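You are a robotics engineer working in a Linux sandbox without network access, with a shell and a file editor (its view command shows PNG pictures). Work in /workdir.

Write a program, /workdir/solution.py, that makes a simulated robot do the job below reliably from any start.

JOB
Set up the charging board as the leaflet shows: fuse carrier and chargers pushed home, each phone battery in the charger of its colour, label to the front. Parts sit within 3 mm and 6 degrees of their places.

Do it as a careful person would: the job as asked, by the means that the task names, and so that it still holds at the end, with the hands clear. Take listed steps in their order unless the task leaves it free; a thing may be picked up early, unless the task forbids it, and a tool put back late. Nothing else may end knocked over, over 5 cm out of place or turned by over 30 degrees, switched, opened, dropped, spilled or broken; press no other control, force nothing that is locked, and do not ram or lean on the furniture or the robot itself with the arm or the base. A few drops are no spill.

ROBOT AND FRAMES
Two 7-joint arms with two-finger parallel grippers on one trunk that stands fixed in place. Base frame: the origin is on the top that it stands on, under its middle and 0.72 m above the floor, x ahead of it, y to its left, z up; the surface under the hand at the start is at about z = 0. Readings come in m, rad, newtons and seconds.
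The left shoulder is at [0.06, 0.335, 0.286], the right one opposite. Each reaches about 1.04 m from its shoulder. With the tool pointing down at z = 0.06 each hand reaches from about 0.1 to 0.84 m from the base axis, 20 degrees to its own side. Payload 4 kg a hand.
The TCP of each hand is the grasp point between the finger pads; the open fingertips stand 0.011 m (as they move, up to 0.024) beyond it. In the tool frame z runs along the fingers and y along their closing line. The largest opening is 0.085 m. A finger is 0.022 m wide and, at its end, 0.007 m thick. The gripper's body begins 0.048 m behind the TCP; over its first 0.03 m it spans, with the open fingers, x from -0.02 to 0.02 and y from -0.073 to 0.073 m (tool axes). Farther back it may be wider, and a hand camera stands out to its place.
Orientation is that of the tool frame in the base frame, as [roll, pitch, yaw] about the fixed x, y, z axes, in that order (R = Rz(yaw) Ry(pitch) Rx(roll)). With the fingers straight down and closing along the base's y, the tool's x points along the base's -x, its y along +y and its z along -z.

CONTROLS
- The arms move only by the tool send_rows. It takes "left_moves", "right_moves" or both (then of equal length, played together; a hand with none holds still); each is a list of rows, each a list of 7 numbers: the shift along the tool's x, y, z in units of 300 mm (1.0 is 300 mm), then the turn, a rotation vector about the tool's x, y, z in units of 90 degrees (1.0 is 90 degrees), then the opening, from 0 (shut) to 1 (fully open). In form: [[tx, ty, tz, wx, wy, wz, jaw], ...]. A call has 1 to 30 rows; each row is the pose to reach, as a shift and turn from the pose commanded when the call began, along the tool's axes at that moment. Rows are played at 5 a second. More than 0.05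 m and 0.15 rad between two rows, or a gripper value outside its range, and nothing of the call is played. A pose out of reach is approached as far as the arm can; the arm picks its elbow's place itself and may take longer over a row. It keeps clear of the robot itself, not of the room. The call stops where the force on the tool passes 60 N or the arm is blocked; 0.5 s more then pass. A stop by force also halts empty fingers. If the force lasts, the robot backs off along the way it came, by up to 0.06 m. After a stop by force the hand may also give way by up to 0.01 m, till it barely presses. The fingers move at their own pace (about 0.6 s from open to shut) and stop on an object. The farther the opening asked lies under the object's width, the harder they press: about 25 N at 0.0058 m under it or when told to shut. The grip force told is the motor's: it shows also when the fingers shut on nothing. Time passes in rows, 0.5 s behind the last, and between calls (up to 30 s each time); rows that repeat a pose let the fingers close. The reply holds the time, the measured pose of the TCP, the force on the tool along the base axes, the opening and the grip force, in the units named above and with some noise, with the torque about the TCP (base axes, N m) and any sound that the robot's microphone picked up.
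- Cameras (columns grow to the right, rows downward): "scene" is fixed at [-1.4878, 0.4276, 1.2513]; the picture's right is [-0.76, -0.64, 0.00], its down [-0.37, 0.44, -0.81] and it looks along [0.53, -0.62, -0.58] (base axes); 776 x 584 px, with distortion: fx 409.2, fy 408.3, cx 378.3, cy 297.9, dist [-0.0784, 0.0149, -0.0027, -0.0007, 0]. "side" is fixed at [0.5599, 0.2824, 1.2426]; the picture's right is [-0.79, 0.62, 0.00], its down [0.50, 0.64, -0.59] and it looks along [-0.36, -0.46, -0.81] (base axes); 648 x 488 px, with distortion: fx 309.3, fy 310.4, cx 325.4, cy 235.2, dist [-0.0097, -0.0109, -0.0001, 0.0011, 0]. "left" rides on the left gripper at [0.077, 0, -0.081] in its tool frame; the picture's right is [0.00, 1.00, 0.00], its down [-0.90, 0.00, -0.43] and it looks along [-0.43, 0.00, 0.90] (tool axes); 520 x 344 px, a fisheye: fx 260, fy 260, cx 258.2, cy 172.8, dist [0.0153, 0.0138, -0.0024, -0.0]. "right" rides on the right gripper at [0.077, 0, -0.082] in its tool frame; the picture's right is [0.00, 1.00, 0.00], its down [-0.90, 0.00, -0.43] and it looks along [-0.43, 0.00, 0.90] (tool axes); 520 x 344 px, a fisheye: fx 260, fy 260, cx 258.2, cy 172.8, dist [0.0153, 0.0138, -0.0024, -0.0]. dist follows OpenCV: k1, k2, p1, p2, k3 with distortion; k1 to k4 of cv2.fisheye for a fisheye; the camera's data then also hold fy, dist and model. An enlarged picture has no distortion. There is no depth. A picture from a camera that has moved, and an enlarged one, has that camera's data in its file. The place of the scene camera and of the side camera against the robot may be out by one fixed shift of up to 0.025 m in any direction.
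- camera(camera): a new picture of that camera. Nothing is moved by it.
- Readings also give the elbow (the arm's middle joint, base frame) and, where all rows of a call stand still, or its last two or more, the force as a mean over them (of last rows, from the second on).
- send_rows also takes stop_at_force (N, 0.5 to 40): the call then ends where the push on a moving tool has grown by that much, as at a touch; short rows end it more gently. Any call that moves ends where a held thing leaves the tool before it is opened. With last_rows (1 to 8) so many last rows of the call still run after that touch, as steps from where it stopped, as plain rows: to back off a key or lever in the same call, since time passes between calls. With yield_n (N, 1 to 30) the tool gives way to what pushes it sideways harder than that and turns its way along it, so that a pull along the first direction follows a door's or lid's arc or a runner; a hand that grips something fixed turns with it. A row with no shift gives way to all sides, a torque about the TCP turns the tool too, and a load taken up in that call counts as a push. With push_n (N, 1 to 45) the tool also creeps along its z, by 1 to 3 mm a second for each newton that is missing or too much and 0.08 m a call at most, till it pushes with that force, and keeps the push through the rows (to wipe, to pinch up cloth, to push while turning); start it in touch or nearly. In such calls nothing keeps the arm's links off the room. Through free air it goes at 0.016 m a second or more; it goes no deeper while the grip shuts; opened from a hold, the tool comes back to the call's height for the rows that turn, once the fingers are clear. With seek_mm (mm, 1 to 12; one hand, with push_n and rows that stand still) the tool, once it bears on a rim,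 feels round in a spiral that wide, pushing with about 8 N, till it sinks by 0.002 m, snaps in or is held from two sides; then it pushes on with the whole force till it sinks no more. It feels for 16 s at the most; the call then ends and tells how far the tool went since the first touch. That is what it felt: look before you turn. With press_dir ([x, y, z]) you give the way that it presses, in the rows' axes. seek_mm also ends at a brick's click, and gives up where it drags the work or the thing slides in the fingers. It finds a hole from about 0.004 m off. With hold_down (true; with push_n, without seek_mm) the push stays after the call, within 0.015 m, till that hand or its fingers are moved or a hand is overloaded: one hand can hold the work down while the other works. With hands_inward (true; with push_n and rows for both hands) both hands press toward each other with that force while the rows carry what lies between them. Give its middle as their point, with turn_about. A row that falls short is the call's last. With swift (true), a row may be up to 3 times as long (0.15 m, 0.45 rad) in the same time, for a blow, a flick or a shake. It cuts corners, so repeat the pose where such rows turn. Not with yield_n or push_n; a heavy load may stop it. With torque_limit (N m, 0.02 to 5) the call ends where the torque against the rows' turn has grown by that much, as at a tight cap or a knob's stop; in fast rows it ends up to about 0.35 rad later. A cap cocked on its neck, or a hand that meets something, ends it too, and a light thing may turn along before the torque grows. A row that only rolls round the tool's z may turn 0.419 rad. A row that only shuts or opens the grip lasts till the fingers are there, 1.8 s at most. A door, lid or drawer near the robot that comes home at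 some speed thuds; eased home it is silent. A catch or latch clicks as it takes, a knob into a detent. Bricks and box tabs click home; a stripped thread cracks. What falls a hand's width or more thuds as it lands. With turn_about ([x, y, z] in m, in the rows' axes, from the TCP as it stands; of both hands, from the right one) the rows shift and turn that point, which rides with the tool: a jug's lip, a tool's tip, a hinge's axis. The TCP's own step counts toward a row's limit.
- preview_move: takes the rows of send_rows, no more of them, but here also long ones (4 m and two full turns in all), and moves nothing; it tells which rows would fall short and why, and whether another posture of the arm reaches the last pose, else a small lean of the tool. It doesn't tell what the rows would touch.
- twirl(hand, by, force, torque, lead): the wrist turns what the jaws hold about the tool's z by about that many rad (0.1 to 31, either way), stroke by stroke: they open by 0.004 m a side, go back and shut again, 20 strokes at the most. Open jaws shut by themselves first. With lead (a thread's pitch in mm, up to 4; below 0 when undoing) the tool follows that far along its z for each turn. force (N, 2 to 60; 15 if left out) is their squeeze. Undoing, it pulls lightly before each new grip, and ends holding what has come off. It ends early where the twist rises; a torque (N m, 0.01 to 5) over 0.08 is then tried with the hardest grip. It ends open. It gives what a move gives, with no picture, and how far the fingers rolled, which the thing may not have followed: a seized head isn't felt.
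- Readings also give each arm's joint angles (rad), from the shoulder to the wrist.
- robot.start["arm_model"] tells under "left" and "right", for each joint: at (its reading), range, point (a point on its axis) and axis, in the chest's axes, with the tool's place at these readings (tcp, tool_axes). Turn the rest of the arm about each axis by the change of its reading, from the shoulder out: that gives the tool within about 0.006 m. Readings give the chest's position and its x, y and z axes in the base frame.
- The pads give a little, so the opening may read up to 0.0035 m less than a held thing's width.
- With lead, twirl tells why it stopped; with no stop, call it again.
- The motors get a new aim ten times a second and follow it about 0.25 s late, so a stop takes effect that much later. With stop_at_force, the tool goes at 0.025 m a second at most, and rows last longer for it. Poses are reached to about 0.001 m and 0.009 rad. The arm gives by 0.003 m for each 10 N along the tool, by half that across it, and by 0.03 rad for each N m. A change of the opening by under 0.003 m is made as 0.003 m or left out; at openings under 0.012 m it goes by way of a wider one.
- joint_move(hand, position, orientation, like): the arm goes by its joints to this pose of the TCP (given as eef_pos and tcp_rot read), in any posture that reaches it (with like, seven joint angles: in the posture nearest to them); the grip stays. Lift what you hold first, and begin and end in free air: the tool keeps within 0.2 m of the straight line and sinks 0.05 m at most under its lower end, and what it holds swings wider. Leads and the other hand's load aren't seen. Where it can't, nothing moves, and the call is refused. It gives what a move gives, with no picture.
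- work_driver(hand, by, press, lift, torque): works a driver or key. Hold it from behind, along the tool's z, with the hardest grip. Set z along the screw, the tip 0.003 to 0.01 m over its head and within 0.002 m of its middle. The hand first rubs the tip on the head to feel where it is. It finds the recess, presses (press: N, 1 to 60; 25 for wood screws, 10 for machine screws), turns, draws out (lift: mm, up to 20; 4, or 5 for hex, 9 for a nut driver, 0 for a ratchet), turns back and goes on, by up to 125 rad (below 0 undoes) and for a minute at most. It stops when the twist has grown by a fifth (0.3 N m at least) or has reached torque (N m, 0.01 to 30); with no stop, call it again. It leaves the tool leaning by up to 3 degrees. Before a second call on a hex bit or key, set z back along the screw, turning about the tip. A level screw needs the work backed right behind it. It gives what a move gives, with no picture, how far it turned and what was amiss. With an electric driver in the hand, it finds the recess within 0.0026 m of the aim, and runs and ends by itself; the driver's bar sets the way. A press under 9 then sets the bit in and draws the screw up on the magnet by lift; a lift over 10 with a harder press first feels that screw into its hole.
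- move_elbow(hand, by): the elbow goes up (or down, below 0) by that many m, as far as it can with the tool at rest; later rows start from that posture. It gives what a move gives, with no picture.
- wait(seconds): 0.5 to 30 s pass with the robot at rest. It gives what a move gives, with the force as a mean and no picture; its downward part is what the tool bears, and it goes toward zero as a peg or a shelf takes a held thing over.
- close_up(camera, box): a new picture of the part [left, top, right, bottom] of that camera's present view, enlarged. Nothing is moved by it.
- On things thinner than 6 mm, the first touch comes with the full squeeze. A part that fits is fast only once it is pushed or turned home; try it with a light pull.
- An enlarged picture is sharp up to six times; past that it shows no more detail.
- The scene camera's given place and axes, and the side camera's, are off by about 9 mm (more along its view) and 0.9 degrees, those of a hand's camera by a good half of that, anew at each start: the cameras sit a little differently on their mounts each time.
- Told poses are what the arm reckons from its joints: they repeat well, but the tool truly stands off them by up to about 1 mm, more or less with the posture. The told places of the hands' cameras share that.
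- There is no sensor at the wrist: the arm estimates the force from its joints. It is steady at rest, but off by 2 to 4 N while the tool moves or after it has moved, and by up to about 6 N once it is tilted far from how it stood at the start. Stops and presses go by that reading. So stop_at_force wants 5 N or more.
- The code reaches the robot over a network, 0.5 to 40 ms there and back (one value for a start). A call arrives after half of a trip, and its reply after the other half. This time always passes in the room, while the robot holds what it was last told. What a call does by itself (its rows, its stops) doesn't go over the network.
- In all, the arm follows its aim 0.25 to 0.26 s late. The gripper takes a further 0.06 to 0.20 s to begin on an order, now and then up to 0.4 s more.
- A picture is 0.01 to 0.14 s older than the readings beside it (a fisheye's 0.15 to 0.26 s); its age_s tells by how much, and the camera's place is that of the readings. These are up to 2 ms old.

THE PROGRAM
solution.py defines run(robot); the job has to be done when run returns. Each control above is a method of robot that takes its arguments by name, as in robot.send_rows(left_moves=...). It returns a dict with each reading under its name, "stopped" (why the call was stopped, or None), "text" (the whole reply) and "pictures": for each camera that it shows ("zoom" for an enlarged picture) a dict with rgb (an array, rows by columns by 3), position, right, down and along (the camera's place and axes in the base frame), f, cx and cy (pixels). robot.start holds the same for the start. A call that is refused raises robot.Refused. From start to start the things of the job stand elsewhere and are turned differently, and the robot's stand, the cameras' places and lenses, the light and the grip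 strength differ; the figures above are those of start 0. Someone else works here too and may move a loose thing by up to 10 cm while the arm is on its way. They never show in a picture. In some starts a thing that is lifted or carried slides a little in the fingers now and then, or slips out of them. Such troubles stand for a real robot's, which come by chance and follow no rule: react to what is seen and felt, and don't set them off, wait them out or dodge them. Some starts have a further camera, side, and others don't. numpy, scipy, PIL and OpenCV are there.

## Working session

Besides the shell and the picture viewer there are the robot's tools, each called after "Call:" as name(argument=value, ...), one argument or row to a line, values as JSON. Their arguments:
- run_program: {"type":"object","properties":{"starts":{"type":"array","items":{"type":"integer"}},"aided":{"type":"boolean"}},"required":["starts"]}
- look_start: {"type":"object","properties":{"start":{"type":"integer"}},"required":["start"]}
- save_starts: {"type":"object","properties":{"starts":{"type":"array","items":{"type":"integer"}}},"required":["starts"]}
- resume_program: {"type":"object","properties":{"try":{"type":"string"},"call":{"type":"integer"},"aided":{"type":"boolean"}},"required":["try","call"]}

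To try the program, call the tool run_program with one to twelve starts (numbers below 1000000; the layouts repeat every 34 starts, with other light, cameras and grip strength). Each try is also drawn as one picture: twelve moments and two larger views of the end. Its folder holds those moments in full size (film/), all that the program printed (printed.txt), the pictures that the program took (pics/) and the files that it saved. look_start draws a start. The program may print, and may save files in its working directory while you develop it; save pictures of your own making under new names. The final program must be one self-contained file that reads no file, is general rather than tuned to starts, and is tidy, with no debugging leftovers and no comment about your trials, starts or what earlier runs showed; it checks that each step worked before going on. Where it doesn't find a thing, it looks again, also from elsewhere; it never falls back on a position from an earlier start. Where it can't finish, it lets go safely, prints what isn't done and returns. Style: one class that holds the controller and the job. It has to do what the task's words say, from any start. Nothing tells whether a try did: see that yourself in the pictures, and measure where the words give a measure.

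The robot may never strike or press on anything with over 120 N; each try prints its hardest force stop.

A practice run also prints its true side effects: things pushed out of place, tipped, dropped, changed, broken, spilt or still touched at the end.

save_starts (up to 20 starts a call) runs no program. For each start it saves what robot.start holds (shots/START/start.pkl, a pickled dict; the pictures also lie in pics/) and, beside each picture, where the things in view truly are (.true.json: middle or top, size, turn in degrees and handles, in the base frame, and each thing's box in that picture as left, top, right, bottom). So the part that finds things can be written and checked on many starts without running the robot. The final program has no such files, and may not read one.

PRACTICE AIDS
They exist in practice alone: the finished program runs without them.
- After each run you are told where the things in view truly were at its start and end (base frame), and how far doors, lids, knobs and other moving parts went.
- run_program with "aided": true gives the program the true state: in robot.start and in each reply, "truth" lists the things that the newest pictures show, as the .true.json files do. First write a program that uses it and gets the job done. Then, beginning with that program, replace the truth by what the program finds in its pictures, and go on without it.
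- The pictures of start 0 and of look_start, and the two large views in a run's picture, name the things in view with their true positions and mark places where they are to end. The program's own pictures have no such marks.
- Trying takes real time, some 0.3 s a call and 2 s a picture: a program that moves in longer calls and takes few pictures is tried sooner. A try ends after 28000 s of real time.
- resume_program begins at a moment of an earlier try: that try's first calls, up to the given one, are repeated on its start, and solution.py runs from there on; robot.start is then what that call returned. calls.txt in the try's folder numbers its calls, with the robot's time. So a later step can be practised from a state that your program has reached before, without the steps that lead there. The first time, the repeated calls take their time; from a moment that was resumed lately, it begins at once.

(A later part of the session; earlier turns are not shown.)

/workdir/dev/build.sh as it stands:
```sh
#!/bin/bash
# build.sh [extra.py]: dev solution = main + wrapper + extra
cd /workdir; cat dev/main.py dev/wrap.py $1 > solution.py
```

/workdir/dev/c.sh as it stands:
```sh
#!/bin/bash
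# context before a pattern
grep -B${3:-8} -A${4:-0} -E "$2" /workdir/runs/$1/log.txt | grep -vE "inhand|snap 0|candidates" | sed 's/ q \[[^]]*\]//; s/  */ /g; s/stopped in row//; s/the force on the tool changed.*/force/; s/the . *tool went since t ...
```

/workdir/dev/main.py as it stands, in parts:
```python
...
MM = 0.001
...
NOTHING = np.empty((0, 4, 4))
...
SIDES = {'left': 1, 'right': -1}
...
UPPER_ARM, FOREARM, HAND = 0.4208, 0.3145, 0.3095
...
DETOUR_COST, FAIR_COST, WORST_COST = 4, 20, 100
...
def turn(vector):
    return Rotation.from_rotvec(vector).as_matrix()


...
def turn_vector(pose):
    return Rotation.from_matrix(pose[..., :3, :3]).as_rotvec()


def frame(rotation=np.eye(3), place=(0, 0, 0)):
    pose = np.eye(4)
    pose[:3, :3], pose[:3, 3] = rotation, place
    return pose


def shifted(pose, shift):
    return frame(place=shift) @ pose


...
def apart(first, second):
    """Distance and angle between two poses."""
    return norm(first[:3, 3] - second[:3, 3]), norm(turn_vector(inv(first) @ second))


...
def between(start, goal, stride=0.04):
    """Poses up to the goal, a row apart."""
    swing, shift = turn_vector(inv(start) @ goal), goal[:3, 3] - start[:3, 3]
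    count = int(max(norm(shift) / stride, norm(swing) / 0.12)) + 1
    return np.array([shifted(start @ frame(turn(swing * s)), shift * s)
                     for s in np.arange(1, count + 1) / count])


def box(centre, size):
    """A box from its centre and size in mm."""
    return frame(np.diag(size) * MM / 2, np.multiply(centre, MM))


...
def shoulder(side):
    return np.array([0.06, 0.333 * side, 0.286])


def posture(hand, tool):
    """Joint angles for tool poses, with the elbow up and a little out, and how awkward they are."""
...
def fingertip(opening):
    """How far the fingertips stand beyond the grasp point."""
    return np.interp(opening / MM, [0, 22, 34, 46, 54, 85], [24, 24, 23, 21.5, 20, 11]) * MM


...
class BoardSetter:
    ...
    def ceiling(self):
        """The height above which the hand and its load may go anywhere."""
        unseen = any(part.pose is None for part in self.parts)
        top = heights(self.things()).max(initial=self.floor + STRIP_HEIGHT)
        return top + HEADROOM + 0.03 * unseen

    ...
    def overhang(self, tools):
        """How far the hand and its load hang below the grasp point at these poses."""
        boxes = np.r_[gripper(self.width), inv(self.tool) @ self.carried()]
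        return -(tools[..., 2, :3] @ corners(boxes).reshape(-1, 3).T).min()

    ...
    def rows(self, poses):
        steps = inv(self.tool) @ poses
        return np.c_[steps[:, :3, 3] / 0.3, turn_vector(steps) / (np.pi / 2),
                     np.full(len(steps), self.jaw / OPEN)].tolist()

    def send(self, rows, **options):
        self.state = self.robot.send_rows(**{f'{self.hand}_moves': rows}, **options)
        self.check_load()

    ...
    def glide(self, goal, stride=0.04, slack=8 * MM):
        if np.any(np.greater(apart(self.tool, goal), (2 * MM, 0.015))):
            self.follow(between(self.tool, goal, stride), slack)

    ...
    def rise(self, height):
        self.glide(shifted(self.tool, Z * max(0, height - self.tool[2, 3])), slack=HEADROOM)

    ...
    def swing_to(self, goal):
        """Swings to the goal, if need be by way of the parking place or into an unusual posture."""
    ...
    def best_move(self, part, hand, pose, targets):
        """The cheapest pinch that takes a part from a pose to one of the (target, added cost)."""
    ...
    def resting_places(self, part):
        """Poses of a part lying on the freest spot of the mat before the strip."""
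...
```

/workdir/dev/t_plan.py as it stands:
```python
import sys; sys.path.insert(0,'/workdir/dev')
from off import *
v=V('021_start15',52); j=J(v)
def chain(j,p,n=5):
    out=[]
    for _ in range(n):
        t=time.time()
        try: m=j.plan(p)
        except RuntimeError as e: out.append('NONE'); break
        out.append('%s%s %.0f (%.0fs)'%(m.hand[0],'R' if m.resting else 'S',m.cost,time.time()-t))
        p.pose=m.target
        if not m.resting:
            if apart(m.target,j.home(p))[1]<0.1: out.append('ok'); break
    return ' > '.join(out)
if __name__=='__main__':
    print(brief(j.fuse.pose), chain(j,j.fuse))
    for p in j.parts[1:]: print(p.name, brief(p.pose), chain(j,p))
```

```bash
cd /workdir && dev/e <<'EOF'
cut("def twist(start, goal):","def box(centre",'''def between(start, goal, stride=0.04, spin=0.0):
    """Poses up to the goal, a row apart, with an added spin about their own z."""
    swing, shift = turn_vector(inv(start) @ goal), goal[:3, 3] - start[:3, 3]
    count = int(max(norm(shift) / stride, norm(swing + Z * spin) / 0.12)) + 1
    return np.array([shifted(start @ frame(turn(swing * s) @ turn(Z * spin * s)), shift * s)
                     for s in np.arange(1, count + 1) / count])


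''')
cut("def strain(hand, tools):","def fingertip(",'''def unwinding(hand, start, goal, first, last):
    """The full turn, if any, that the tool must add for the wrist to go from one angle to another."""
    step = np.swapaxes(start[..., :3, :3], -1, -2) @ goal[..., :3, :3]
    twist = np.arctan2(step[..., 1, 0] - step[..., 0, 1], step[..., 0, 0] + step[..., 1, 1])
    return 2 * np.pi * np.round((SIDES[hand] * (last - first) - twist) / (2 * np.pi))


def strain(hand, tools):
    """The cost of working at these tool poses, and the wrist's angle at each."""
    side, lean = SIDES[hand], np.arccos(np.clip(-tools[:, 2, 2], -1, 1))
    palms, wrists = (tools[:, :2, 3] - back * tools[:, :2, 2] for back in (HAND / 2, HAND))
    usable = ((lean < 1.1) & (side * palms[:, 1] > -0.22)
              & (norm(wrists - shoulder(-side)[:2], axis=1) > 0.25))
    cost, wrist, low = np.full(len(tools), np.inf), np.zeros(len(tools)), tools[usable]
    angles, awkward = posture(hand, np.array([low, shifted(low, Z * 0.15)]))
    wraps = np.ptp(angles[..., 6], axis=0) > np.pi
    cost[usable] = ((lean[usable] / 0.55) ** 2 + 1.6 * (1 + low[:, 0, 0]) + awkward.max(axis=0) / 2
                    + 2 * FAIR_COST * wraps)
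    wrist[usable] = angles[0, :, 6]
    return cost, wrist


''')
rep("""        start = self.tool
        wrist = self.state[f'{self.hand}_joint angles'][6] + SIDES[self.hand] * twist(start, goal)
        level = self.ceiling() + self.overhang(np.r_[[start], between(start, goal)])
""","""        start, wrist = self.tool, self.state[f'{self.hand}_joint angles'][6]
        spin = unwinding(self.hand, start, goal, wrist, posture(self.hand, goal)[0][6])
        level = self.ceiling() + self.overhang(np.r_[[start], between(start, goal, spin=spin)])
""")
rep("""        path = between(self.tool, shifted(goal, Z * max(0, level - goal[2, 3])))
""","""        path = between(self.tool, shifted(goal, Z * max(0, level - goal[2, 3])), spin=spin)
""")
rep("""        if (abs(wrist - posture(self.hand, goal)[0][6]) > np.pi
                or 'fall short' in self.robot.preview_move(**{f'{self.hand}_moves': rows})['text']):
""","""        if 'fall short' in self.robot.preview_move(**{f'{self.hand}_moves': rows})['text']:
""")
cut("        at_start = ([pinch.cost","        crowded = {}",'''        at_start, first = strain(hand, pose @ tools)
        at_start += [pinch.cost for pinch in options] + 2 * DETOUR_COST * np.maximum(0, repeats - 1)
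        costs = np.empty((len(targets), len(options)))
        for goal, (target, added) in enumerate(targets):
            at_end, last = strain(hand, target @ tools)
            spin = unwinding(hand, pose @ tools, target @ tools, first, last)
            costs[goal] = at_start + at_end + added + DETOUR_COST * (spin != 0)
''')
rep("        repeats = sum(norm(pose @ tools - tried, axis=(1, 2)) < 0.3 for tried in part.tried)\n",
    "        repeats = np.sum(norm(pose @ tools - part.tried[:, None], axis=(2, 3)) < 0.3, axis=0)\n")
rep("tried=[]","tried=NOTHING")
rep("part.tried.append(part.pose @ move.tool)","part.tried = np.r_[part.tried, [part.pose @ move.tool]]")
EOF
python3 dev/t_plan.py | head -3; cat dev/t_plan2.py | head -30; grep -h "plan.*fuse" runs/02[0127]*/log.txt | sed 's/  */ /g' | cut -c1-150 | grep -v "cost [23]\.[0-9] " | head -30
```

```text
[ 421.  -368.2   19.7][ -1.9 -87.8 -36.2] rR 20 (15s) > rS 18 (0s) > rS 6 (1s) > ok
yellow charger [309.9  33.5  47.5][   0.1    0.2 -124.9] lS 3 (0s) > ok
red charger [322.1 194.9  47.9][0.  0.5 0.1] lS 3 (0s) > ok
from t_plan import *
which=sys.argv[1]
p=j.by[which]
# state when this part is handled: earlier parts are home
for q in j.parts[:j.parts.index(p)]: q.pose=j.home(q); q.done=True
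rests={'Y+':LYING[0],'Y-':LYING[1],'X+':LYING[2],'X-':LYING[3],'down':DOWN}
if p.kind is BATTERY: rests={k:rests[k] for k in ('Y+','Y-')}
for (x,y) in eval(sys.argv[2]):
    for k,r in rests.items():
        for h in (0.3,2.0,3.6):
            pose=frame(turn(Z*h)@r,(x,y,0)); pose[2,3]=j.floor-heights(pose@p.kind.solid).min()
            p.pose=pose; print(which,x,y,k,h,chain(j,p),flush=True)
 plan 8.7s fuse carrier right cost 14.8 open 20.0 rest True grip [-22.5 0. -24.4][180. -90. 0.] target [290.1 -80. 20. ][-135. 90. 0.]
 plan 0.3s fuse carrier right cost 13.7 open 35.8 rest False grip [18.4 0. 20.8][180. 30. 0.] target [ 460.3 -196.8 70.1][ 0. 0. -0.]
 plan 9.6s fuse carrier right cost 15.5 open 20.0 rest True grip [ 22.5 0. -24.4][180. 90. 0.] target [289.6 -80. 19.9][180. -90. 0.]
 plan 10.3s fuse carrier right cost 16.5 open 20.0 rest True grip [-22.5 0. -28.6][-0. 90. 0.] target [289.6 -80. 19.9][-0. 90. 0.]
 plan 0.4s fuse carrier right cost 14.2 open 35.8 rest False grip [23.2 0. 15.6][180. 60. 0.] target [ 459.8 -196.1 70. ][ 0. 0. 135.]
 plan 10.4s fuse carrier right cost 17.1 open 20.0 rest True grip [-22.5 0. -28.6][-0. 90. 0.] target [290.2 -80. 19.5][-0. 90. 0.]
 plan 0.4s fuse carrier right cost 13.8 open 35.8 rest False grip [23.2 0. 15.6][180. 60. 0.] target [ 460.6 -195.5 69.6][ 0. 0. 135.]
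 plan 11.2s fuse carrier right cost 15.9 open 20.0 rest True grip [ 22.5 0. -24.4][ 0. -90. 0.] target [290.9 -80. 19.9][-45. -90. 0.]
 plan 0.3s fuse carrier right cost 13.6 open 35.8 rest False grip [18.4 0. 20.8][180. 30. 0.] target [ 461.4 -196.4 70. ][0. 0. 0.]
 plan 10.2s fuse carrier right cost 16.4 open 20.0 rest True grip [ 19. 0. -24.4][180. 90. 0.] target [289.4 -80. 20.1][180. -90. 0.]
 plan 0.4s fuse carrier right cost 15.8 open 35.8 rest False grip [23.2 0. 15.6][180. 60. 0.] target [ 459.6 -196.1 70.2][ 0. 0. 134.9]
 plan 11.4s fuse carrier right cost 19.2 open 35.8 rest True grip [20.9 0. 10.8][ 0. -90. 0.] target [309.9 -80. 20. ][ 0. -90. 0.]
 plan 0.4s fuse carrier right cost 16.1 open 35.8 rest False grip [18.4 0. 20.8][180. 30. 0.] target [ 460.3 -195.9 70.1][0. 0. 0.]
 plan 0.4s fuse carrier right cost 15.7 open 35.8 rest False grip [20.2 0. 15.6][180. -60. 180.] target [ 460.3 -195.9 70.1][ 0. 0. -90.]
 plan 0.6s fuse carrier right cost 1.9 open 35.8 rest False grip [-0. 0. 20.][180. 0. 180.] target [ 460.8 -196.6 69.6][0. 0. 0.]
 plan 0.6s fuse carrier right cost 1.9 open 35.8 rest False grip [-0. 0. 20.][180. 0. 180.] target [ 459.5 -195.7 69.8][ 0. 0. -0.1]
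 plan 0.5s fuse carrier right cost 1.9 open 35.8 rest False grip [-0. 0. 20.][180. 0. 180.] target [ 460.7 -196.4 69.9][0. 0. 0.]
 plan 12.5s fuse carrier right cost 15.4 open 20.0 rest True grip [ 19. 0. -24.4][180. 90. 0.] target [290.3 -80. 19.4][180. -90. 0.]
 plan 0.5s fuse carrier right cost 15.5 open 35.8 rest False grip [-23.2 0. 15.6][180. 60. 180.] target [ 460.7 -195.7 69.5][ 0. 0. -45.]
 plan 0.6s fuse carrier right cost 4.6 open 35.8 rest False grip [-0. 0. 20.][180. 0. 180.] target [ 460.7 -196.1 69.5][0. 0. 0.]
 plan 9.5s fuse carrier right cost 15.2 open 20.0 rest True grip [ 19. 0. -24.4][180. 90. 0.] target [290.4 -80. 19.8][180. -90. 0.]
 plan 0.4s fuse carrier right cost 14.9 open 35.8 rest False grip [-20.2 0. 15.6][180. 60. 180.] target [ 460.9 -195.5 69.9][ 0. 0. -45.]
 plan 0.6s fuse carrier right cost 4.6 open 35.8 rest False grip [-0. 0. 20.][180. 0. 180.] target [ 460.5 -196.3 69.9][0. 0. 0.]
 plan 11.9s fuse carrier right cost 15.7 open 35.8 rest True grip [20.9 0. 7.2][ 0. -90. 0.] target [290.1 -80. 19.8][-45. -90. 0.]
 plan 0.4s fuse carrier right cost 15.2 open 35.8 rest False grip [18.4 0. 20.8][180. 30. 0.] target [ 460.3 -196.7 69.9][ 0. 0. -0.]
 plan 10.6s fuse carrier right cost 14.6 open 35.8 rest True grip [20.9 0. 0. ][ 0. -90. 0.] target [290.1 -80. 20. ][-45. -90. 0.]
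 plan 0.4s fuse carrier right cost 14.9 open 35.8 rest False grip [18.4 0. 20.8][180. 30. 0.] target [ 460.4 -195.7 70.1][ 0. 0. -0.]
 plan 0.3s fuse carrier right cost 15.7 open 35.8 rest False grip [-23.2 0. 15.6][180. 60. 180.] target [ 460.3 -196.1 69.5][ 0. 0. -45.]
 plan 0.4s fuse carrier right cost 16.7 open 35.8 rest False grip [-20.2 0. 15.6][180. -60. 0.] target [ 459.9 -196.6 70.2][ 0. 0. 90.]
 plan 0.5s fuse carrier right cost 15.7 open 35.8 rest False grip [20.2 0. 15.6][180. 60. 0.] target [ 460.1 -195.9 69.7][ 0. 0. 135.]
```

```bash
cd /workdir && dev/e <<'EOF'
cut("    def plan(self, part):","    # Handling.",'''    def detour(self, part, hand, seats, direct):
        """The cheapest move to a place on the mat from which the seat is easier to reach."""
        onward = [(pose, self.best_move(part, hand, pose, seats).cost)
                  for pose in self.resting_places(part)]
        targets = [(pose, cost / 2 + DETOUR_COST) for pose, cost in onward
                   if cost < direct - DETOUR_COST or direct >= WORST_COST]
        return self.best_move(part, hand, part.pose, targets)

    def plan(self, part):
        """A move into the part's seat, or else a detour by way of the mat."""
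        home, count = self.home(part), part.kind.headings
        seats = [(home @ frame(turn(Z * 2 * np.pi * k / count)), DETOUR_COST * (k > 0))
                 for k in range(count)]
        hands, moves = sorted(SIDES, key=lambda hand: -SIDES[hand] * part.pose[1, 3]), []
        for resting, hand in product((False, True), hands):
            moves.append(self.detour(part, hand, seats, min(moves[0].cost, moves[1].cost)) if resting
                         else self.best_move(part, hand, part.pose, seats))
            moves[-1].resting = resting
            if moves[-1].cost < FAIR_COST:
                break
        move = min(moves, key=lambda move: move.cost)
        if move.target is None:
            raise RuntimeError('the fingers cannot get at it')
        part.tried = np.r_[part.tried, [part.pose @ move.tool]]
        return move

''')
EOF
python3 dev/t_plan.py | head -2; dev/build.sh
```

```text
[ 421.  -368.2   19.7][ -1.9 -87.8 -36.2] rR 20 (15s) > rS 18 (0s) > rS 6 (1s) > ok
yellow charger [309.9  33.5  47.5][   0.1    0.2 -124.9] lS 3 (0s) > ok
```

Call:
run_program(
  starts=[35,37,40,45,47,49],
  aided=true,
)

```text
start 35: the program ran to its end; ended at 784 s after 685 calls; force stops 0; side effects: none; picture: runs/028_start35/film.png
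truly, at the start (base frame, m): red phone battery middle [0.322, -0.351, 0.039], turned -90.0 degrees; yellow phone battery middle [0.322, -0.195, 0.039], turned -90.0 degrees; green phone battery middle [0.322, -0.403, 0.039], turned -90.0 degrees; blue phone battery middle [0.322, -0.247, 0.039], turned -90.0 degrees; orange phone battery middle [0.322, -0.299, 0.039], turned -90.0 degrees; fuse carrier middle [0.462, -0.358, 0.02], turned -22.0 degrees; red charger middle [0.322, 0.195, 0.044], turned -90.0 degrees; yellow charger middle [0.322, 0.055, 0.044], turned -90.0 degrees; green charger middle [0.322, 0.335, 0.044], turned -90.0 degrees; blue charger middle [0.322, 0.125, 0.044], turned -90.0 degrees; orange charger middle [0.322, 0.265, 0.044], turned -90.0 degrees; charging strip middle [0.458, -0.03, 0.037], turned -90.0 degrees; glue tube middle [0.63, 0.25, 0.042], turned -90.0 degrees; grey work mat middle [0.38, -0.03, 0.019], turned -90.0 degrees; charging leaflet middle [0.674, -0.041, 0.133], turned -90.0 degrees; paste jar middle [0.63, 0.34, 0.036], turned -90.0 degrees
truly, at the end (base frame, m): red phone battery middle [0.468, 0.122, 0.111], turned -90.0 degrees; yellow phone battery middle [0.468, 0.056, 0.111], turned -90.0 degrees; green phone battery middle [0.468, -0.01, 0.111], turned -90.0 degrees; blue phone battery middle [0.468, -0.077, 0.111], turned -90.0 degrees; orange phone battery middle [0.468, -0.142, 0.111], turned -90.0 degrees; fuse carrier middle [0.46, -0.196, 0.061], turned -90.0 degrees; red charger middle [0.46, 0.122, 0.069], turned -90.0 degrees; yellow charger middle [0.46, 0.056, 0.069], turned -90.0 degrees; green charger middle [0.46, -0.01, 0.069], turned -90.0 degrees; blue charger middle [0.46, -0.076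, 0.069], turned -90.0 degrees; orange charger middle [0.46, -0.142, 0.069], turned -90.0 degrees; blue cloth middle [0.273, 0.469, 0.021], its own corners [[0.346, 0.557, 0.001], [0.238, 0.537, 0.001], [0.216, 0.378, 0.001], [0.391, 0.474, 0.015]], 22% lying open; paste jar middle [0.63, 0.34, 0.036], turned -90.0 degrees; glue tube middle [0.63, 0.25, 0.042], turned -90.0 degrees; service tray middle [0.62, 0.56, 0.015], turned -90.0 degrees; contact spray can middle [0.735, 0.363, 0.062], turned -90.0 degrees
The charging board is set up.

start 37: the program ran to its end; ended at 740 s after 675 calls; force stops 0; side effects: none; picture: runs/028_start37/film.png
truly, at the start (base frame, m): red phone battery middle [0.322, -0.351, 0.039], turned -90.0 degrees; yellow phone battery middle [0.322, -0.195, 0.039], turned -90.0 degrees; green phone battery middle [0.322, -0.403, 0.039], turned -90.0 degrees; blue phone battery middle [0.322, -0.247, 0.039], turned -90.0 degrees; orange phone battery middle [0.322, -0.299, 0.039], turned -90.0 degrees; fuse carrier middle [0.467, -0.358, 0.02], turned -22.0 degrees; red charger middle [0.322, 0.195, 0.044], turned -90.0 degrees; yellow charger middle [0.322, 0.055, 0.044], turned -90.0 degrees; green charger middle [0.322, 0.335, 0.044], turned -90.0 degrees; blue charger middle [0.322, 0.125, 0.044], turned -90.0 degrees; orange charger middle [0.322, 0.265, 0.044], turned -90.0 degrees; charging strip middle [0.458, -0.03, 0.037], turned -90.0 degrees; glue tube middle [0.63, 0.25, 0.042], turned -90.0 degrees; charging leaflet middle [0.672, -0.036, 0.133], turned -89.0 degrees; grey work mat middle [0.38, -0.03, 0.019], turned -90.0 degrees; paste jar middle [0.63, 0.34, 0.036], turned -90.0 degrees
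truly, at the end (base frame, m): red phone battery middle [0.468, 0.122, 0.111], turned -90.0 degrees; yellow phone battery middle [0.468, 0.056, 0.111], turned -90.0 degrees; green phone battery middle [0.468, -0.01, 0.111], turned -90.0 degrees; blue phone battery middle [0.468, -0.076, 0.111], turned -90.0 degrees; orange phone battery middle [0.468, -0.143, 0.111], turned -90.0 degrees; fuse carrier middle [0.46, -0.197, 0.061], turned -90.0 degrees; red charger middle [0.46, 0.121, 0.069], turned -90.0 degrees; yellow charger middle [0.46, 0.055, 0.069], turned -90.0 degrees; green charger middle [0.46, -0.011, 0.069], turned -90.0 degrees; blue charger middle [0.46, -0.077, 0.069], turned -90.0 degrees; orange charger middle [0.46, -0.143, 0.069], turned -90.0 degrees; blue cloth middle [0.273, 0.469, 0.021], its own corners [[0.346, 0.557, 0.001], [0.238, 0.537, 0.001], [0.216, 0.378, 0.001], [0.391, 0.474, 0.015]], 22% lying open; paste jar middle [0.63, 0.34, 0.036], turned -90.0 degrees; glue tube middle [0.63, 0.25, 0.042], turned -90.0 degrees; service tray middle [0.62, 0.56, 0.015], turned -90.0 degrees; contact spray can middle [0.735, 0.363, 0.062], turned -90.0 degrees
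The charging board is set up.

start 40: the program ran to its end; ended at 754 s after 673 calls; force stops 0; side effects: none; picture: runs/028_start40/film.png
truly, at the start (base frame, m): red phone battery middle [0.322, -0.351, 0.039], turned -90.0 degrees; yellow phone battery middle [0.322, -0.195, 0.039], turned -90.0 degrees; green phone battery middle [0.322, -0.403, 0.039], turned -90.0 degrees; blue phone battery middle [0.322, -0.247, 0.039], turned -90.0 degrees; orange phone battery middle [0.322, -0.299, 0.039], turned -90.0 degrees; fuse carrier middle [0.419, -0.347, 0.02], turned 131.0 degrees; red charger middle [0.322, 0.195, 0.044], turned -90.0 degrees; yellow charger middle [0.312, 0.047, 0.043], turned 22.0 degrees; green charger middle [0.322, 0.335, 0.044], turned -90.0 degrees; blue charger middle [0.322, 0.125, 0.044], turned -90.0 degrees; orange charger middle [0.322, 0.265, 0.044], turned -90.0 degrees; charging strip middle [0.458, -0.03, 0.037], turned -90.0 degrees; glue tube middle [0.63, 0.25, 0.042], turned -90.0 degrees; grey work mat middle [0.38, -0.03, 0.019], turned -90.0 degrees; paste jar middle [0.63, 0.34, 0.036], turned -90.0 degrees; charging leaflet middle [0.678, -0.081, 0.133], turned -90.0 degrees
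truly, at the end (base frame, m): red phone battery middle [0.469, 0.121, 0.111], turned -90.0 degrees; yellow phone battery middle [0.468, 0.056, 0.111], turned -90.0 degrees; green phone battery middle [0.468, -0.01, 0.111], turned -90.0 degrees; blue phone battery middle [0.468, -0.076, 0.111], turned -90.0 degrees; orange phone battery middle [0.468, -0.143, 0.111], turned -90.0 degrees; fuse carrier middle [0.46, -0.197, 0.061], turned -90.0 degrees; red charger middle [0.461, 0.121, 0.069], turned -90.0 degrees; yellow charger middle [0.461, 0.055, 0.069], turned -90.0 degrees; green charger middle [0.46, -0.011, 0.069], turned -90.0 degrees; blue charger middle [0.46, -0.077, 0.069], turned -90.0 degrees; orange charger middle [0.46, -0.143, 0.069], turned -90.0 degrees; blue cloth middle [0.273, 0.469, 0.021], its own corners [[0.346, 0.557, 0.001], [0.238, 0.537, 0.001], [0.216, 0.378, 0.001], [0.391, 0.474, 0.015]], 22% lying open; paste jar middle [0.63, 0.34, 0.036], turned -90.0 degrees; glue tube middle [0.63, 0.25, 0.042], turned -90.0 degrees; service tray middle [0.62, 0.56, 0.015], turned -90.0 degrees; contact spray can middle [0.735, 0.363, 0.062], turned -90.0 degrees
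The charging board is set up.

start 45: the program ran to its end; ended at 785 s after 694 calls; force stops 0; side effects: none; picture: runs/028_start45/film.png
truly, at the start (base frame, m): red phone battery middle [0.322, -0.351, 0.039], turned -90.0 degrees; yellow phone battery middle [0.322, -0.195, 0.039], turned -90.0 degrees; green phone battery middle [0.322, -0.403, 0.039], turned -90.0 degrees; blue phone battery middle [0.322, -0.247, 0.039], turned -90.0 degrees; orange phone battery middle [0.322, -0.299, 0.039], turned -90.0 degrees; fuse carrier middle [0.418, -0.356, 0.02], turned 151.0 degrees; red charger middle [0.322, 0.195, 0.044], turned -90.0 degrees; yellow charger middle [0.322, 0.055, 0.044], turned -90.0 degrees; green charger middle [0.322, 0.335, 0.044], turned -90.0 degrees; blue charger middle [0.322, 0.125, 0.044], turned -90.0 degrees; orange charger middle [0.322, 0.265, 0.044], turned -90.0 degrees; charging strip middle [0.458, -0.03, 0.037], turned -90.0 degrees; glue tube middle [0.63, 0.25, 0.042], turned -90.0 degrees; grey work mat middle [0.38, -0.03, 0.019], turned -90.0 degrees; charging leaflet middle [0.674, -0.037, 0.133], turned -89.0 degrees; paste jar middle [0.63, 0.34, 0.036], turned -90.0 degrees
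truly, at the end (base frame, m): red phone battery middle [0.468, 0.122, 0.111], turned -90.0 degrees; yellow phone battery middle [0.468, 0.056, 0.111], turned -90.0 degrees; green phone battery middle [0.468, -0.01, 0.111], turned -90.0 degrees; blue phone battery middle [0.468, -0.076, 0.111], turned -90.0 degrees; orange phone battery middle [0.468, -0.142, 0.111], turned -90.0 degrees; fuse carrier middle [0.46, -0.196, 0.061], turned -90.0 degrees; red charger middle [0.46, 0.122, 0.069], turned -90.0 degrees; yellow charger middle [0.46, 0.056, 0.069], turned -90.0 degrees; green charger middle [0.46, -0.01, 0.069], turned -90.0 degrees; blue charger middle [0.46, -0.076, 0.069], turned -90.0 degrees; orange charger middle [0.46, -0.142, 0.069], turned -90.0 degrees; blue cloth middle [0.273, 0.469, 0.021], its own corners [[0.346, 0.557, 0.001], [0.238, 0.537, 0.001], [0.216, 0.378, 0.001], [0.391, 0.474, 0.015]], 22% lying open; paste jar middle [0.63, 0.34, 0.036], turned -90.0 degrees; glue tube middle [0.63, 0.25, 0.042], turned -90.0 degrees; service tray middle [0.62, 0.56, 0.015], turned -90.0 degrees; contact spray can middle [0.735, 0.363, 0.062], turned -90.0 degrees
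The charging board is set up.

start 47: the program ran to its end; ended at 789 s after 682 calls; force stops 0; side effects: none; picture: runs/028_start47/film.png
truly, at the start (base frame, m): red phone battery middle [0.322, -0.351, 0.039], turned -90.0 degrees; yellow phone battery middle [0.322, -0.195, 0.039], turned -90.0 degrees; green phone battery middle [0.322, -0.403, 0.039], turned -90.0 degrees; blue phone battery middle [0.322, -0.247, 0.039], turned -90.0 degrees; orange phone battery middle [0.322, -0.299, 0.039], turned -90.0 degrees; fuse carrier middle [0.461, -0.369, 0.02], turned 162.0 degrees; red charger middle [0.322, 0.195, 0.044], turned -90.0 degrees; yellow charger middle [0.322, 0.04, 0.044], turned 137.0 degrees; green charger middle [0.322, 0.335, 0.044], turned -90.0 degrees; blue charger middle [0.322, 0.125, 0.044], turned -90.0 degrees; orange charger middle [0.322, 0.265, 0.044], turned -90.0 degrees; charging strip middle [0.458, -0.03, 0.037], turned -90.0 degrees; grey work mat middle [0.38, -0.03, 0.019], turned -90.0 degrees; glue tube middle [0.63, 0.25, 0.042], turned -90.0 degrees; charging leaflet middle [0.675, -0.03, 0.133], turned -90.0 degrees; paste jar middle [0.63, 0.34, 0.036], turned -90.0 degrees
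truly, at the end (base frame, m): red phone battery middle [0.468, 0.121, 0.111], turned -90.0 degrees; yellow phone battery middle [0.468, 0.056, 0.111], turned -90.0 degrees; green phone battery middle [0.468, -0.01, 0.111], turned -90.0 degrees; blue phone battery middle [0.468, -0.076, 0.111], turned -90.0 degrees; orange phone battery middle [0.468, -0.143, 0.111], turned -90.0 degrees; fuse carrier middle [0.46, -0.196, 0.061], turned -90.0 degrees; red charger middle [0.46, 0.121, 0.069], turned -90.0 degrees; yellow charger middle [0.46, 0.056, 0.069], turned -90.0 degrees; green charger middle [0.46, -0.01, 0.069], turned -90.0 degrees; blue charger middle [0.46, -0.076, 0.069], turned -90.0 degrees; orange charger middle [0.46, -0.142, 0.069], turned -90.0 degrees; blue cloth middle [0.273, 0.469, 0.021], its own corners [[0.346, 0.557, 0.001], [0.238, 0.537, 0.001], [0.216, 0.378, 0.001], [0.391, 0.474, 0.015]], 22% lying open; paste jar middle [0.63, 0.34, 0.036], turned -90.0 degrees; glue tube middle [0.63, 0.25, 0.042], turned -90.0 degrees; service tray middle [0.62, 0.56, 0.015], turned -90.0 degrees; contact spray can middle [0.735, 0.363, 0.062], turned -90.0 degrees
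The charging board is set up.

start 49: the program ran to its end; ended at 817 s after 701 calls; force stops 0; side effects: none; picture: runs/028_start49/film.png
truly, at the start (base frame, m): red phone battery middle [0.322, -0.351, 0.039], turned -90.0 degrees; yellow phone battery middle [0.322, -0.195, 0.039], turned -90.0 degrees; green phone battery middle [0.322, -0.403, 0.039], turned -90.0 degrees; blue phone battery middle [0.322, -0.247, 0.039], turned -90.0 degrees; orange phone battery middle [0.322, -0.299, 0.039], turned -90.0 degrees; fuse carrier middle [0.427, -0.374, 0.02], turned -129.0 degrees; red charger middle [0.322, 0.195, 0.044], turned -90.0 degrees; yellow charger middle [0.31, 0.033, 0.044], turned 145.0 degrees; green charger middle [0.322, 0.335, 0.044], turned -90.0 degrees; blue charger middle [0.322, 0.125, 0.044], turned -90.0 degrees; orange charger middle [0.322, 0.265, 0.044], turned -90.0 degrees; charging strip middle [0.458, -0.03, 0.037], turned -90.0 degrees; grey work mat middle [0.38, -0.03, 0.019], turned -90.0 degrees; charging leaflet middle [0.675, -0.03, 0.133], turned -90.0 degrees; glue tube middle [0.63, 0.25, 0.042], turned -90.0 degrees
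truly, at the end (base frame, m): red phone battery middle [0.468, 0.121, 0.111], turned -90.0 degrees; yellow phone battery middle [0.467, 0.056, 0.111], turned -90.0 degrees; green phone battery middle [0.468, -0.011, 0.111], turned -90.0 degrees; blue phone battery middle [0.468, -0.076, 0.111], turned -90.0 degrees; orange phone battery middle [0.468, -0.142, 0.111], turned -90.0 degrees; fuse carrier middle [0.46, -0.197, 0.061], turned -90.0 degrees; red charger middle [0.46, 0.121, 0.069], turned -90.0 degrees; yellow charger middle [0.46, 0.055, 0.069], turned -90.0 degrees; green charger middle [0.46, -0.011, 0.069], turned -90.0 degrees; blue charger middle [0.46, -0.077, 0.069], turned -90.0 degrees; orange charger middle [0.46, -0.143, 0.069], turned -90.0 degrees; blue cloth middle [0.273, 0.469, 0.021], its own corners [[0.346, 0.557, 0.001], [0.238, 0.537, 0.001], [0.216, 0.378, 0.001], [0.391, 0.474, 0.015]], 22% lying open; paste jar middle [0.63, 0.34, 0.036], turned -90.0 degrees; glue tube middle [0.63, 0.25, 0.042], turned -90.0 degrees; service tray middle [0.62, 0.56, 0.015], turned -90.0 degrees; contact spray can middle [0.735, 0.363, 0.062], turned -90.0 degrees
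The charging board is set up.
```

```bash
cd /workdir; for d in runs/028*; do echo $d; awk '/note_stands/{f=1} f' $d/log.txt | grep -E "plan.*fuse|JM|PREVIEW|gauge|press|search" | sed 's/ F \[[^]]*\]//; s/  */ /g' | cut -c1-170; done
```

```text
runs/028_start35
 plan 12.0s fuse carrier right cost 16.7 open 20.0 rest True grip [ 19. 0. -24.4][180. 90. 0.] target [289.5 -80. 20. ][-180. -90. 0.]
 plan 0.4s fuse carrier right cost 15.1 open 35.8 rest False grip [20.2 0. 15.6][180. 60. 0.] target [ 459.7 -195.9 70.1][ 0. 0. 135.]
 plan 0.5s fuse carrier right cost 5.5 open 35.8 rest False grip [ 0. 0. 20.][180. 0. 0.] target [ 459.9 -196.1 70.1][ 0. 0. -0.]
 PREVIEW right hand would fall short: row 14, 15, 16, 17, 18, 19 (row 14: joint 6, 7 at its end (1 is at the shoulder); short by 0.002 m and 1.169 rad; another posture of
 .509 582.0 JM r [ 323.8 -351.4 301.6] w20.0 q [-1.8 0.2 -1.9 1.9 0.2 1.3 -1.7] el0.70 
 gauge_grip 0.0s [ 0. -0.1 20.7][180. 0. -90.]
 PREVIEW right hand would fall short: row 14, 15, 16, 17, 18, 19, 20, 21, 22 (row 14: joint 6, 7 at its end (1 is at the shoulder); short by 0.001 m and 1.641 rad; anothe
 .534 629.5 JM r [455.8 51.5 302. ] w84.8 q [ 0.5 0.7 -0.6 1. 0.3 1.5 2.2] el0.62 
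runs/028_start37
 plan 14.2s fuse carrier right cost 16.6 open 20.0 rest True grip [ 19. 0. -24.4][180. 90. 0.] target [289.6 -80. 20.1][-180. -90. 0.]
 plan 0.4s fuse carrier right cost 13.9 open 35.8 rest False grip [-20.2 0. 15.6][180. 60. 180.] target [ 459.9 -196. 70.2][ 0. 0. -45.]
 plan 0.5s fuse carrier right cost 5.5 open 35.8 rest False grip [ 0. 0. 20.][180. 0. 0.] target [ 460.7 -196.3 70.2][0. 0. 0.]
runs/028_start40
 plan 15.1s fuse carrier right cost 18.8 open 20.0 rest True grip [ 19. 0. -24.4][ 0. -90. 0.] target [289.9 -80. 20.3][-45. -90. 0.]
 plan 0.3s fuse carrier right cost 15.2 open 35.8 rest False grip [18.6 0. 20.6][180. -45. 180.] target [ 460.2 -196.5 70.4][ 0. 0. -45.]
 plan 0.5s fuse carrier right cost 2.3 open 35.8 rest False grip [-0. 0. 20.][180. 0. 180.] target [ 460. -195.5 70.4][ 0. 0. -0.]
 PREVIEW right hand would fall short: row 14, 15, 16, 17, 18, 19 (row 14: joint 6, 7 at its end (1 is at the shoulder); short by 0.002 m and 1.152 rad; another posture of
 .503 562.2 JM r [ 321.6 -350.8 301.5] w19.6 q [-1.8 0.2 -1.9 1.9 0.2 1.3 -1.8] el0.70 
 PREVIEW right hand would fall short: row 14, 15, 16, 17, 18, 19, 20, 21, 22 (row 14: joint 6, 7 at its end (1 is at the shoulder); short by 0.001 m and 1.658 rad; anothe
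 .522 601.5 JM r [455.8 51.5 303. ] w85.2 q [ 0.5 0.7 -0.5 1. 0.3 1.5 2.2] el0.62 
runs/028_start45
 plan 13.2s fuse carrier right cost 18.2 open 20.0 rest True grip [ 19. 0. -24.4][ 0. -90. 0.] target [289.8 -80. 20.4][-45. -90. 0.]
 plan 0.4s fuse carrier right cost 15.3 open 35.8 rest False grip [18.6 0. 20.6][180. -45. 180.] target [ 460.3 -195.2 70.5][ 0. 0. -45.]
 gauge_grip 0.0s [18.5 0. 19. ][180. -45. 180.]
 plan 0.5s fuse carrier right cost 2.3 open 35.8 rest False grip [-0. 0. 20.][180. 0. 180.] target [ 460.2 -197.6 70.5][0. 0. 0.]
 PREVIEW right hand would fall short: row 14, 15, 16, 17, 18, 19 (row 14: joint 6, 7 at its end (1 is at the shoulder); short by 0.001 m and 1.169 rad; another posture of
 .524 594.6 JM r [ 321.9 -351.4 301. ] w20.0 q [-1.8 0.2 -1.9 1.9 0.2 1.3 -1.7] el0.70 
 PREVIEW right hand would fall short: row 14, 15, 16, 17, 18, 19, 20, 21, 22 (row 14: joint 7 at its end (1 is at the shoulder); short by 0.001 m and 2.007 rad; another p
 .543 633.8 JM r [456.6 190.8 301.8] w84.7 q [ 0.9 1. -0.2 0.2 0.2 1.9 2.2] el0.50 
runs/028_start47
 plan 13.2s fuse carrier right cost 18.8 open 14.0 rest True grip [ 19. 0. -24.4][ 0. -90. 0.] target [289.8 -80. 19.2][-45. -90. 0.]
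 plan 0.3s fuse carrier right cost 15.2 open 35.8 rest False grip [18.6 0. 20.6][180. -45. 180.] target [ 460.1 -196.2 69.3][ 0. 0. -45.]
 plan 0.5s fuse carrier right cost 2.3 open 35.8 rest False grip [-0. 0. 20.][180. 0. 180.] target [ 460. -195.8 69.3][ 0. 0. -0.]
 PREVIEW right hand would fall short: row 14, 15, 16, 17, 18, 19 (row 14: joint 6, 7 at its end (1 is at the shoulder); short by 0.001 m and 1.134 rad; another posture of
 .505 572.2 JM r [ 320.8 -351.1 301.1] w19.2 q [-1.9 0.2 -2. 1.9 0.2 1.3 -1.8] el0.70 
 gauge_grip 0.0s [ 0. -0.3 22. ][180. 0. -90.]
 PREVIEW right hand would fall short: row 14, 15, 16, 17, 18, 19, 20, 21, 22 (row 14: joint 6, 7 at its end (1 is at the shoulder); short by 0.001 m and 1.641 rad; anothe
 .531 637.0 JM r [454.1 50.3 301.9] w84.8 q [ 0.5 0.6 -0.6 1. 0.3 1.5 2.2] el0.62 
runs/028_start49
 plan 16.5s fuse carrier right cost 18.9 open 35.8 rest True grip [20.9 0. 10.8][ 0. -90. 0.] target [310.3 -80. 20. ][ 0. -90. 0.]
 plan 0.3s fuse carrier right cost 17.0 open 35.8 rest False grip [20.2 0. 15.6][180. 60. 0.] target [ 460.2 -197. 70.1][ 0. 0. 134.9]
 PREVIEW right hand would fall short: row 15, 16 (row 15: joint 6, 7 at its end (1 is at the shoulder); short by 0.001 m and 0.559 rad; another posture of the arm reaches
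 .237 255.1 JM r [296.8 -81. 237.4] w36.0 q [ 0.1 0.3 -1.3 2.2 0.9 1. -1.9] el0.69 
 plan 0.6s fuse carrier right cost 5.5 open 35.8 rest False grip [ 0. 0. 20.][180. 0. 0.] target [ 460.4 -196.3 70.1][ 0. 0. -0.1]
 gauge_grip 0.0s [ 0.6 0. 18.2][180. 0. 0.]
 PREVIEW right hand would fall short: row 10, 11, 12, 13, 14, 15, 16, 17 (row 10: joint 6, 7 at its end (1 is at the shoulder); short by 0.005 m and 2.094 rad; another po
 .292 345.9 JM r [ 444.4 -126.4 247.7] w85.1 q [-0. 0.5 -0.8 1.6 0.3 1.2 2.3] el0.66 
 press 0.0s 
 PREVIEW right hand would fall short: row 14, 15, 16, 17, 18, 19 (row 14: joint 6, 7 at its end (1 is at the shoulder); short by 0.002 m and 1.152 rad; another posture of
 .531 626.8 JM r [ 321.7 -351.7 301.7] w20.5 q [-1.8 0.2 -1.9 1.9 0.2 1.3 -1.7] el0.70 
 PREVIEW right hand would fall short: row 14, 15, 16, 17, 18, 19, 20, 21, 22 (row 14: joint 6, 7 at its end (1 is at the shoulder); short by 0.001 m and 1.641 rad; anothe
 .550 665.5 JM r [454.7 51.5 302. ] w84.8 q [ 0.5 0.6 -0.5 1. 0.3 1.5 2.2] el0.62 
```

```bash
cd /workdir && grep -h "plan.*red phone" runs/027*/log.txt runs/028*/log.txt | sed 's/  */ /g' | cut -c1-110; grep -A22 "plan.*red phone" runs/027_start34/log.txt | grep -E "^ +\.|PREV" | sed 's/ F \[[^]]*\]//; s/  */ /g' | cut -c1-110; echo; grep -c gauge runs/02[0127]*/log.txt | tr '\n' ' '; dev/c.sh 028_start35 gauge_grip 14 16 200
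```

```text
 plan 0.3s red phone battery right cost 4.5 open 19.8 rest False grip [ 0. -0. 21.5][180. 0. -90.] target [468
 plan 0.3s red phone battery right cost 4.5 open 19.8 rest False grip [ 0. 0. 21.5][180. 0. 90.] target [467.4
 plan 0.4s red phone battery right cost 4.6 open 19.8 rest False grip [ 0. -0. 21.5][180. 0. -90.] target [468
 plan 0.4s red phone battery right cost 4.5 open 19.8 rest False grip [ 0. -0. 21.5][180. 0. -90.] target [467
 plan 0.4s red phone battery right cost 4.5 open 19.8 rest False grip [ 0. 0. 21.5][180. 0. 90.] target [468.5
 plan 0.4s red phone battery right cost 4.6 open 19.8 rest False grip [ 0. 0. 21.5][180. 0. 90.] target [467.8
 plan 0.4s red phone battery right cost 4.5 open 19.8 rest False grip [ 0. 0. 21.5][180. 0. 90.] target [466.2
 plan 0.3s red phone battery right cost 4.6 open 19.8 rest False grip [ 0. 0. 21.5][180. 0. 90.] target [469.2
 plan 0.3s red phone battery right cost 4.6 open 19.8 rest False grip [ 0. -0. 21.5][180. 0. -90.] target [468
 plan 0.3s red phone battery right cost 4.6 open 19.8 rest False grip [ 0. 0. 21.5][180. 0. 90.] target [468.4
 plan 0.3s red phone battery right cost 4.6 open 19.8 rest False grip [ 0. -0. 21.5][180. 0. -90.] target [467
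 plan 0.3s red phone battery right cost 4.5 open 19.8 rest False grip [ 0. -0. 21.5][180. 0. -90.] target [468
 plan 0.2s red phone battery right cost 4.6 open 19.8 rest False grip [ 0. -0. 21.5][180. 0. -90.] target [468
 plan 0.2s red phone battery right cost 4.5 open 19.8 rest False grip [ 0. -0. 21.5][180. 0. -90.] target [467
 .512 603.0 5 r [ 264.6 -419.4 302.9] w19.7 q [-2.2 0.4 -2.1 2. 0.3 1.4 2.7] el0.67 
 .513 616.6 JM r [ 321.6 -351.1 302. ] w19.7 q [-1.8 0.2 -1.9 1.9 0.2 1.3 -1.8] el0.70 
 .514 618.4 6 r [ 322.7 -351.2 103.7] w19.7 q [-0.8 0.5 -1. 2.3 0.7 0.6 -2.2] el0.67 
 .517 622.0 6 r [ 321.4 -351.2 60.5] w19.7 q [-0.6 0.5 -0.7 2.4 0.9 0.5 -2.4] el0.65 {'stop_at_force': 8} 
 .518 622.9 1 r [ 321.4 -351. 60.3] w5.5 q [-0.6 0.5 -0.7 2.4 0.9 0.5 -2.4] el0.65 
 .519 624.2 4 r [ 321.3 -351. 80.7] w5.5 q [-0.7 0.5 -0.8 2.4 0.8 0.5 -2.3] el0.66 
 .520 625.7 5 r [ 321.4 -350.7 209.8] w5.5 q [-1.3 0.2 -1.4 2.2 0.3 1. -1.8] el0.70 
 .522 629.0 14 r [468.4 121.8 209.1] w5.5 q [ 0.5 0.9 -0.8 1. 0.6 1.5 -2.7] el0.54 

runs/020_start1/log.txt:0 runs/020_start11/log.txt:0 runs/020_start13/log.txt:0 runs/020_start3/log.txt:0 runs/021_start11/log.txt:0 runs/021_start15/log.txt:0 runs/021_start26/log.txt:0 runs/021_start31/log.txt:0 runs/021_start9/log.txt:0 runs/022_start10/log.txt:0 runs/022_start12/log.txt:0 runs/022_start14/log.txt:0 runs/022_start16/log.txt:0 runs/022_start18/log.txt:0 runs/022_start4/log.txt:0 runs/027_start34/log.txt:2 runs/027_start36/log.txt:0 runs/027_start39/log.txt:0 runs/027_start41/log.txt:0 runs/027_start42/log.txt:1 runs/027_start51/log.txt:0 runs/027_start53/log.txt:0 runs/027_start55/log.txt:0  check_grip 0.1s grip [ 0. -0.1 21.7][180. 0. -90.] c[468.9 121.7 188.2] TRUE [468. 122. 189.] yaw 0.0 tilt 0
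 remeasure 0.0s red charger True 0.56 [461. 122.5 72.4][ 0. -0. -0.1] c[461. 122.5 67.9] TRUE [460. 122. 69.] yaw 0.0 tilt 0
 check_seat 0.0s True home [469. 122.2 110.6][ 0. 0. -0.]
 .521 599.6 10 r [468.7 121.7 142.2] F [-0.6, 0.1, 0.3] w5.6 el0.53 {'stop_at_force': 8} [" 10 (right hand): force
 .522 600.5 2 r [469.2 122.5 183. ] F [0.0, 0.1, -0.8] w5.6 el0.54 
 .523 603.2 5 r [462.5 121.5 145.3] F [-0.1, 0.3, 1.9] w5.6 el0.53 {'stop_at_force': 8} [" 5 (right hand): force
 .524 604.1 2 r [462.1 121.7 185.1] F [1.2, 0.5, 0.5] w5.6 el0.54 
 gauge_grip 0.0s [ 0. -0.1 20.7][180. 0. -90.]
 check_grip 0.1s grip [ 0. -0.1 20.7][180. 0. -90.] c[462.1 121.6 164.2] TRUE [462. 121. 165.] yaw 0.0 tilt 1
 remeasure 0.0s red charger True 0.45 [460.6 122.7 71.9][-0. -0.1 0.2] c[460.6 122.7 67.4] TRUE [460. 122. 69.] yaw 0.0 tilt 0
 check_seat 0.0s True home [468.6 122.2 110.6][ 0. 0. -0.]
 .527 608.3 7 r [468.8 121.9 131. ] F [-0.3, -1.2, 4.1] w5.6 el0.52 {'stop_at_force': 8} 
 .528 610.4 8 r [469. 122. 130.9] F [-1.7, -3.3, 11.3] w5.6 el0.52 {'push_n': 10} 
 .529 611.7 1 r [468.8 121.8 130.9] F [0.1, -0.1, 0.1] w20.0 el0.52 
```

```bash
cd /workdir && for r in 027_start34 027_start42 028_start45 028_start47 028_start49; do echo == $r; dev/c.sh $r gauge_grip 8 5 150 | grep -E "check_grip|check_seat|stop_at|seek|gauge"; done
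```

```text
== 027_start34
 check_grip 0.1s grip [-0.2 0. 20.1][180. 0. 180.] c[ 461.1 -195.9 114.1] TRUE [ 461. -196. 115.] yaw 0.0 tilt 3
 check_seat 0.0s True home [ 460.3 -195.9 69.7][0. 0. 0.]
 .254 297.2 7 r [ 459.9 -196.4 105. ] F [-3.0, 0.9, 2.8] w22.0 el0.63 {'stop_at_force': 8} [" 6 (right hand): force
 .256 300.6 6 r [ 453.3 -195.5 106.1] F [-3.5, 0.6, 7.4] w22.0 el0.63 {'stop_at_force': 8} 
 gauge_grip 0.0s [-0.2 0. 19.4][180. 0. 180.]
 check_grip 0.1s grip [ 0.7 0. 20.5][180. 0. 180.] c[467.8 55.2 149.6] TRUE [468. 55. 149.] yaw 0.0 tilt 0
 check_seat 0.0s True home [468. 55.7 110.2][0. 0. 0.]
 .485 570.1 6 r [468.9 55.8 143.3] F [-3.0, -0.7, 1.6] w33.9 el0.57 {'stop_at_force': 8} [" 6 (right hand): force
 .487 574.0 6 r [461.6 56.3 145. ] F [-3.7, 0.5, 3.8] w33.9 el0.58 {'stop_at_force': 8} [" 6 (right hand): force
 gauge_grip 0.0s [ 0.7 0. 20.8][180. 0. 180.]
== 027_start42
 check_grip 0.1s grip [-0.1 0. 20.1][180. 0. 180.] c[ 459.7 -196.6 114.1] TRUE [ 459. -197. 116.] yaw 1.0 tilt 1
 check_seat 0.0s True home [ 460.6 -195.8 69.9][ 0. 0. -0.]
 .235 236.4 7 r [ 460.6 -196.2 103. ] F [0.5, 0.3, 0.1] w22.0 el0.61 {'stop_at_force': 8} [" 7 (right hand): force
 .237 239.7 5 r [ 453.9 -196. 105.6] F [-0.6, 0.5, 5.1] w22.0 el0.61 {'stop_at_force': 8} 
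 gauge_grip 0.0s [-0.1 0. 18.7][180. 0. 180.]
== 028_start45
 check_grip 0.1s grip [18.5 0. 20. ][180. -45. 180.] c[ 458.9 -195.2 114.4] TRUE [ 460. -195. 115.] yaw -44.0 tilt 2
 check_seat 0.0s True home [ 460.2 -197.5 70.5][0. 0. 0.]
 .261 283.4 7 r [ 473.9 -210.2 106.2] F [1.0, -0.2, -2.0] w22.0 el0.46 {'stop_at_force': 8} [" 7 (right hand): force
 .263 286.8 6 r [ 466.6 -210.6 106.5] F [1.5, -2.4, 1.8] w22.0 el0.46 {'stop_at_force': 8} 
 gauge_grip 0.0s [18.5 0. 19. ][180. -45. 180.]
== 028_start47
 check_grip 0.1s grip [ 0. -0.3 21.3][180. 0. -90.] c[469.1 120.9 187.9] TRUE [469. 122. 188.] yaw 0.0 tilt 0
 check_seat 0.0s True home [468. 121.5 109.8][ 0. 0. -0.]
 .517 589.9 10 r [468.3 120.6 143.4] F [-1.7, -3.7, 4.5] w5.6 el0.53 {'stop_at_force': 8} [" 10 (right hand): force
 .519 593.3 6 r [460.8 121.2 145.8] F [-2.9, -2.4, 6.4] w5.6 el0.53 {'stop_at_force': 8} 
 gauge_grip 0.0s [ 0. -0.3 22. ][180. 0. -90.]
== 028_start49
 check_grip 0.1s grip [ 0.6 0. 19.9][180. 0. 0.] c[ 460.8 -196.2 112.8] TRUE [ 462. -196. 114.] yaw 1.0 tilt 4
 check_seat 0.0s True home [ 460.2 -196.7 70.1][ 0. 0. -0.1]
 .273 300.8 7 r [ 460. -195.8 104.8] F [1.1, -1.5, 1.8] w22.4 el0.62 {'stop_at_force': 8} [" 6 (right hand): force
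 .275 304.2 6 r [ 453.4 -196. 105.3] F [1.8, -1.3, 2.8] w22.4 el0.62 {'stop_at_force': 8} 
 gauge_grip 0.0s [ 0.6 0. 18.2][180. 0. 0.]
```

```bash
cd /workdir && dev/e <<'EOF'
cut("        rows = self.rows(np.r_[path[::len(path)","        self.glide(goal)\n\n    def parking",'''        while len(path) > STRETCH and self.reaches(path[:STRETCH]):
            self.follow(path[:STRETCH])
            path = path[STRETCH:]
        if len(path) <= STRETCH and self.reaches(np.r_[path, [goal]]):
            self.follow(path)
        else:
            level = self.ceiling() + 0.14
            self.rise(level)
            self.swing_to(shifted(goal, Z * max(0, level - goal[2, 3])))
''')
cut("    def follow(self","    def glide(",'''    def reaches(self, poses):
        reply = self.robot.preview_move(**{f'{self.hand}_moves': self.rows(poses)})
        return 'fall short' not in reply['text']

    def follow(self, poses, slack=8 * MM):
        for first in range(0, len(poses), STRETCH):
            stretch = poses[first:first + STRETCH]
            self.send(self.rows(np.r_[stretch, stretch[-1:]]))
            distance, angle = apart(self.tool, stretch[-1])
            if max(distance, 0.13 * angle) > slack:
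                raise RuntimeError(f'the arm fell short ({self.state["stopped"]})')

''')
rep("JOINT_LIMITS = np","STRETCH = 24  # rows in a call, so that it stays under half a turn\nJOINT_LIMITS = np")
EOF
dev/build.sh
```

```text
(no output)
```

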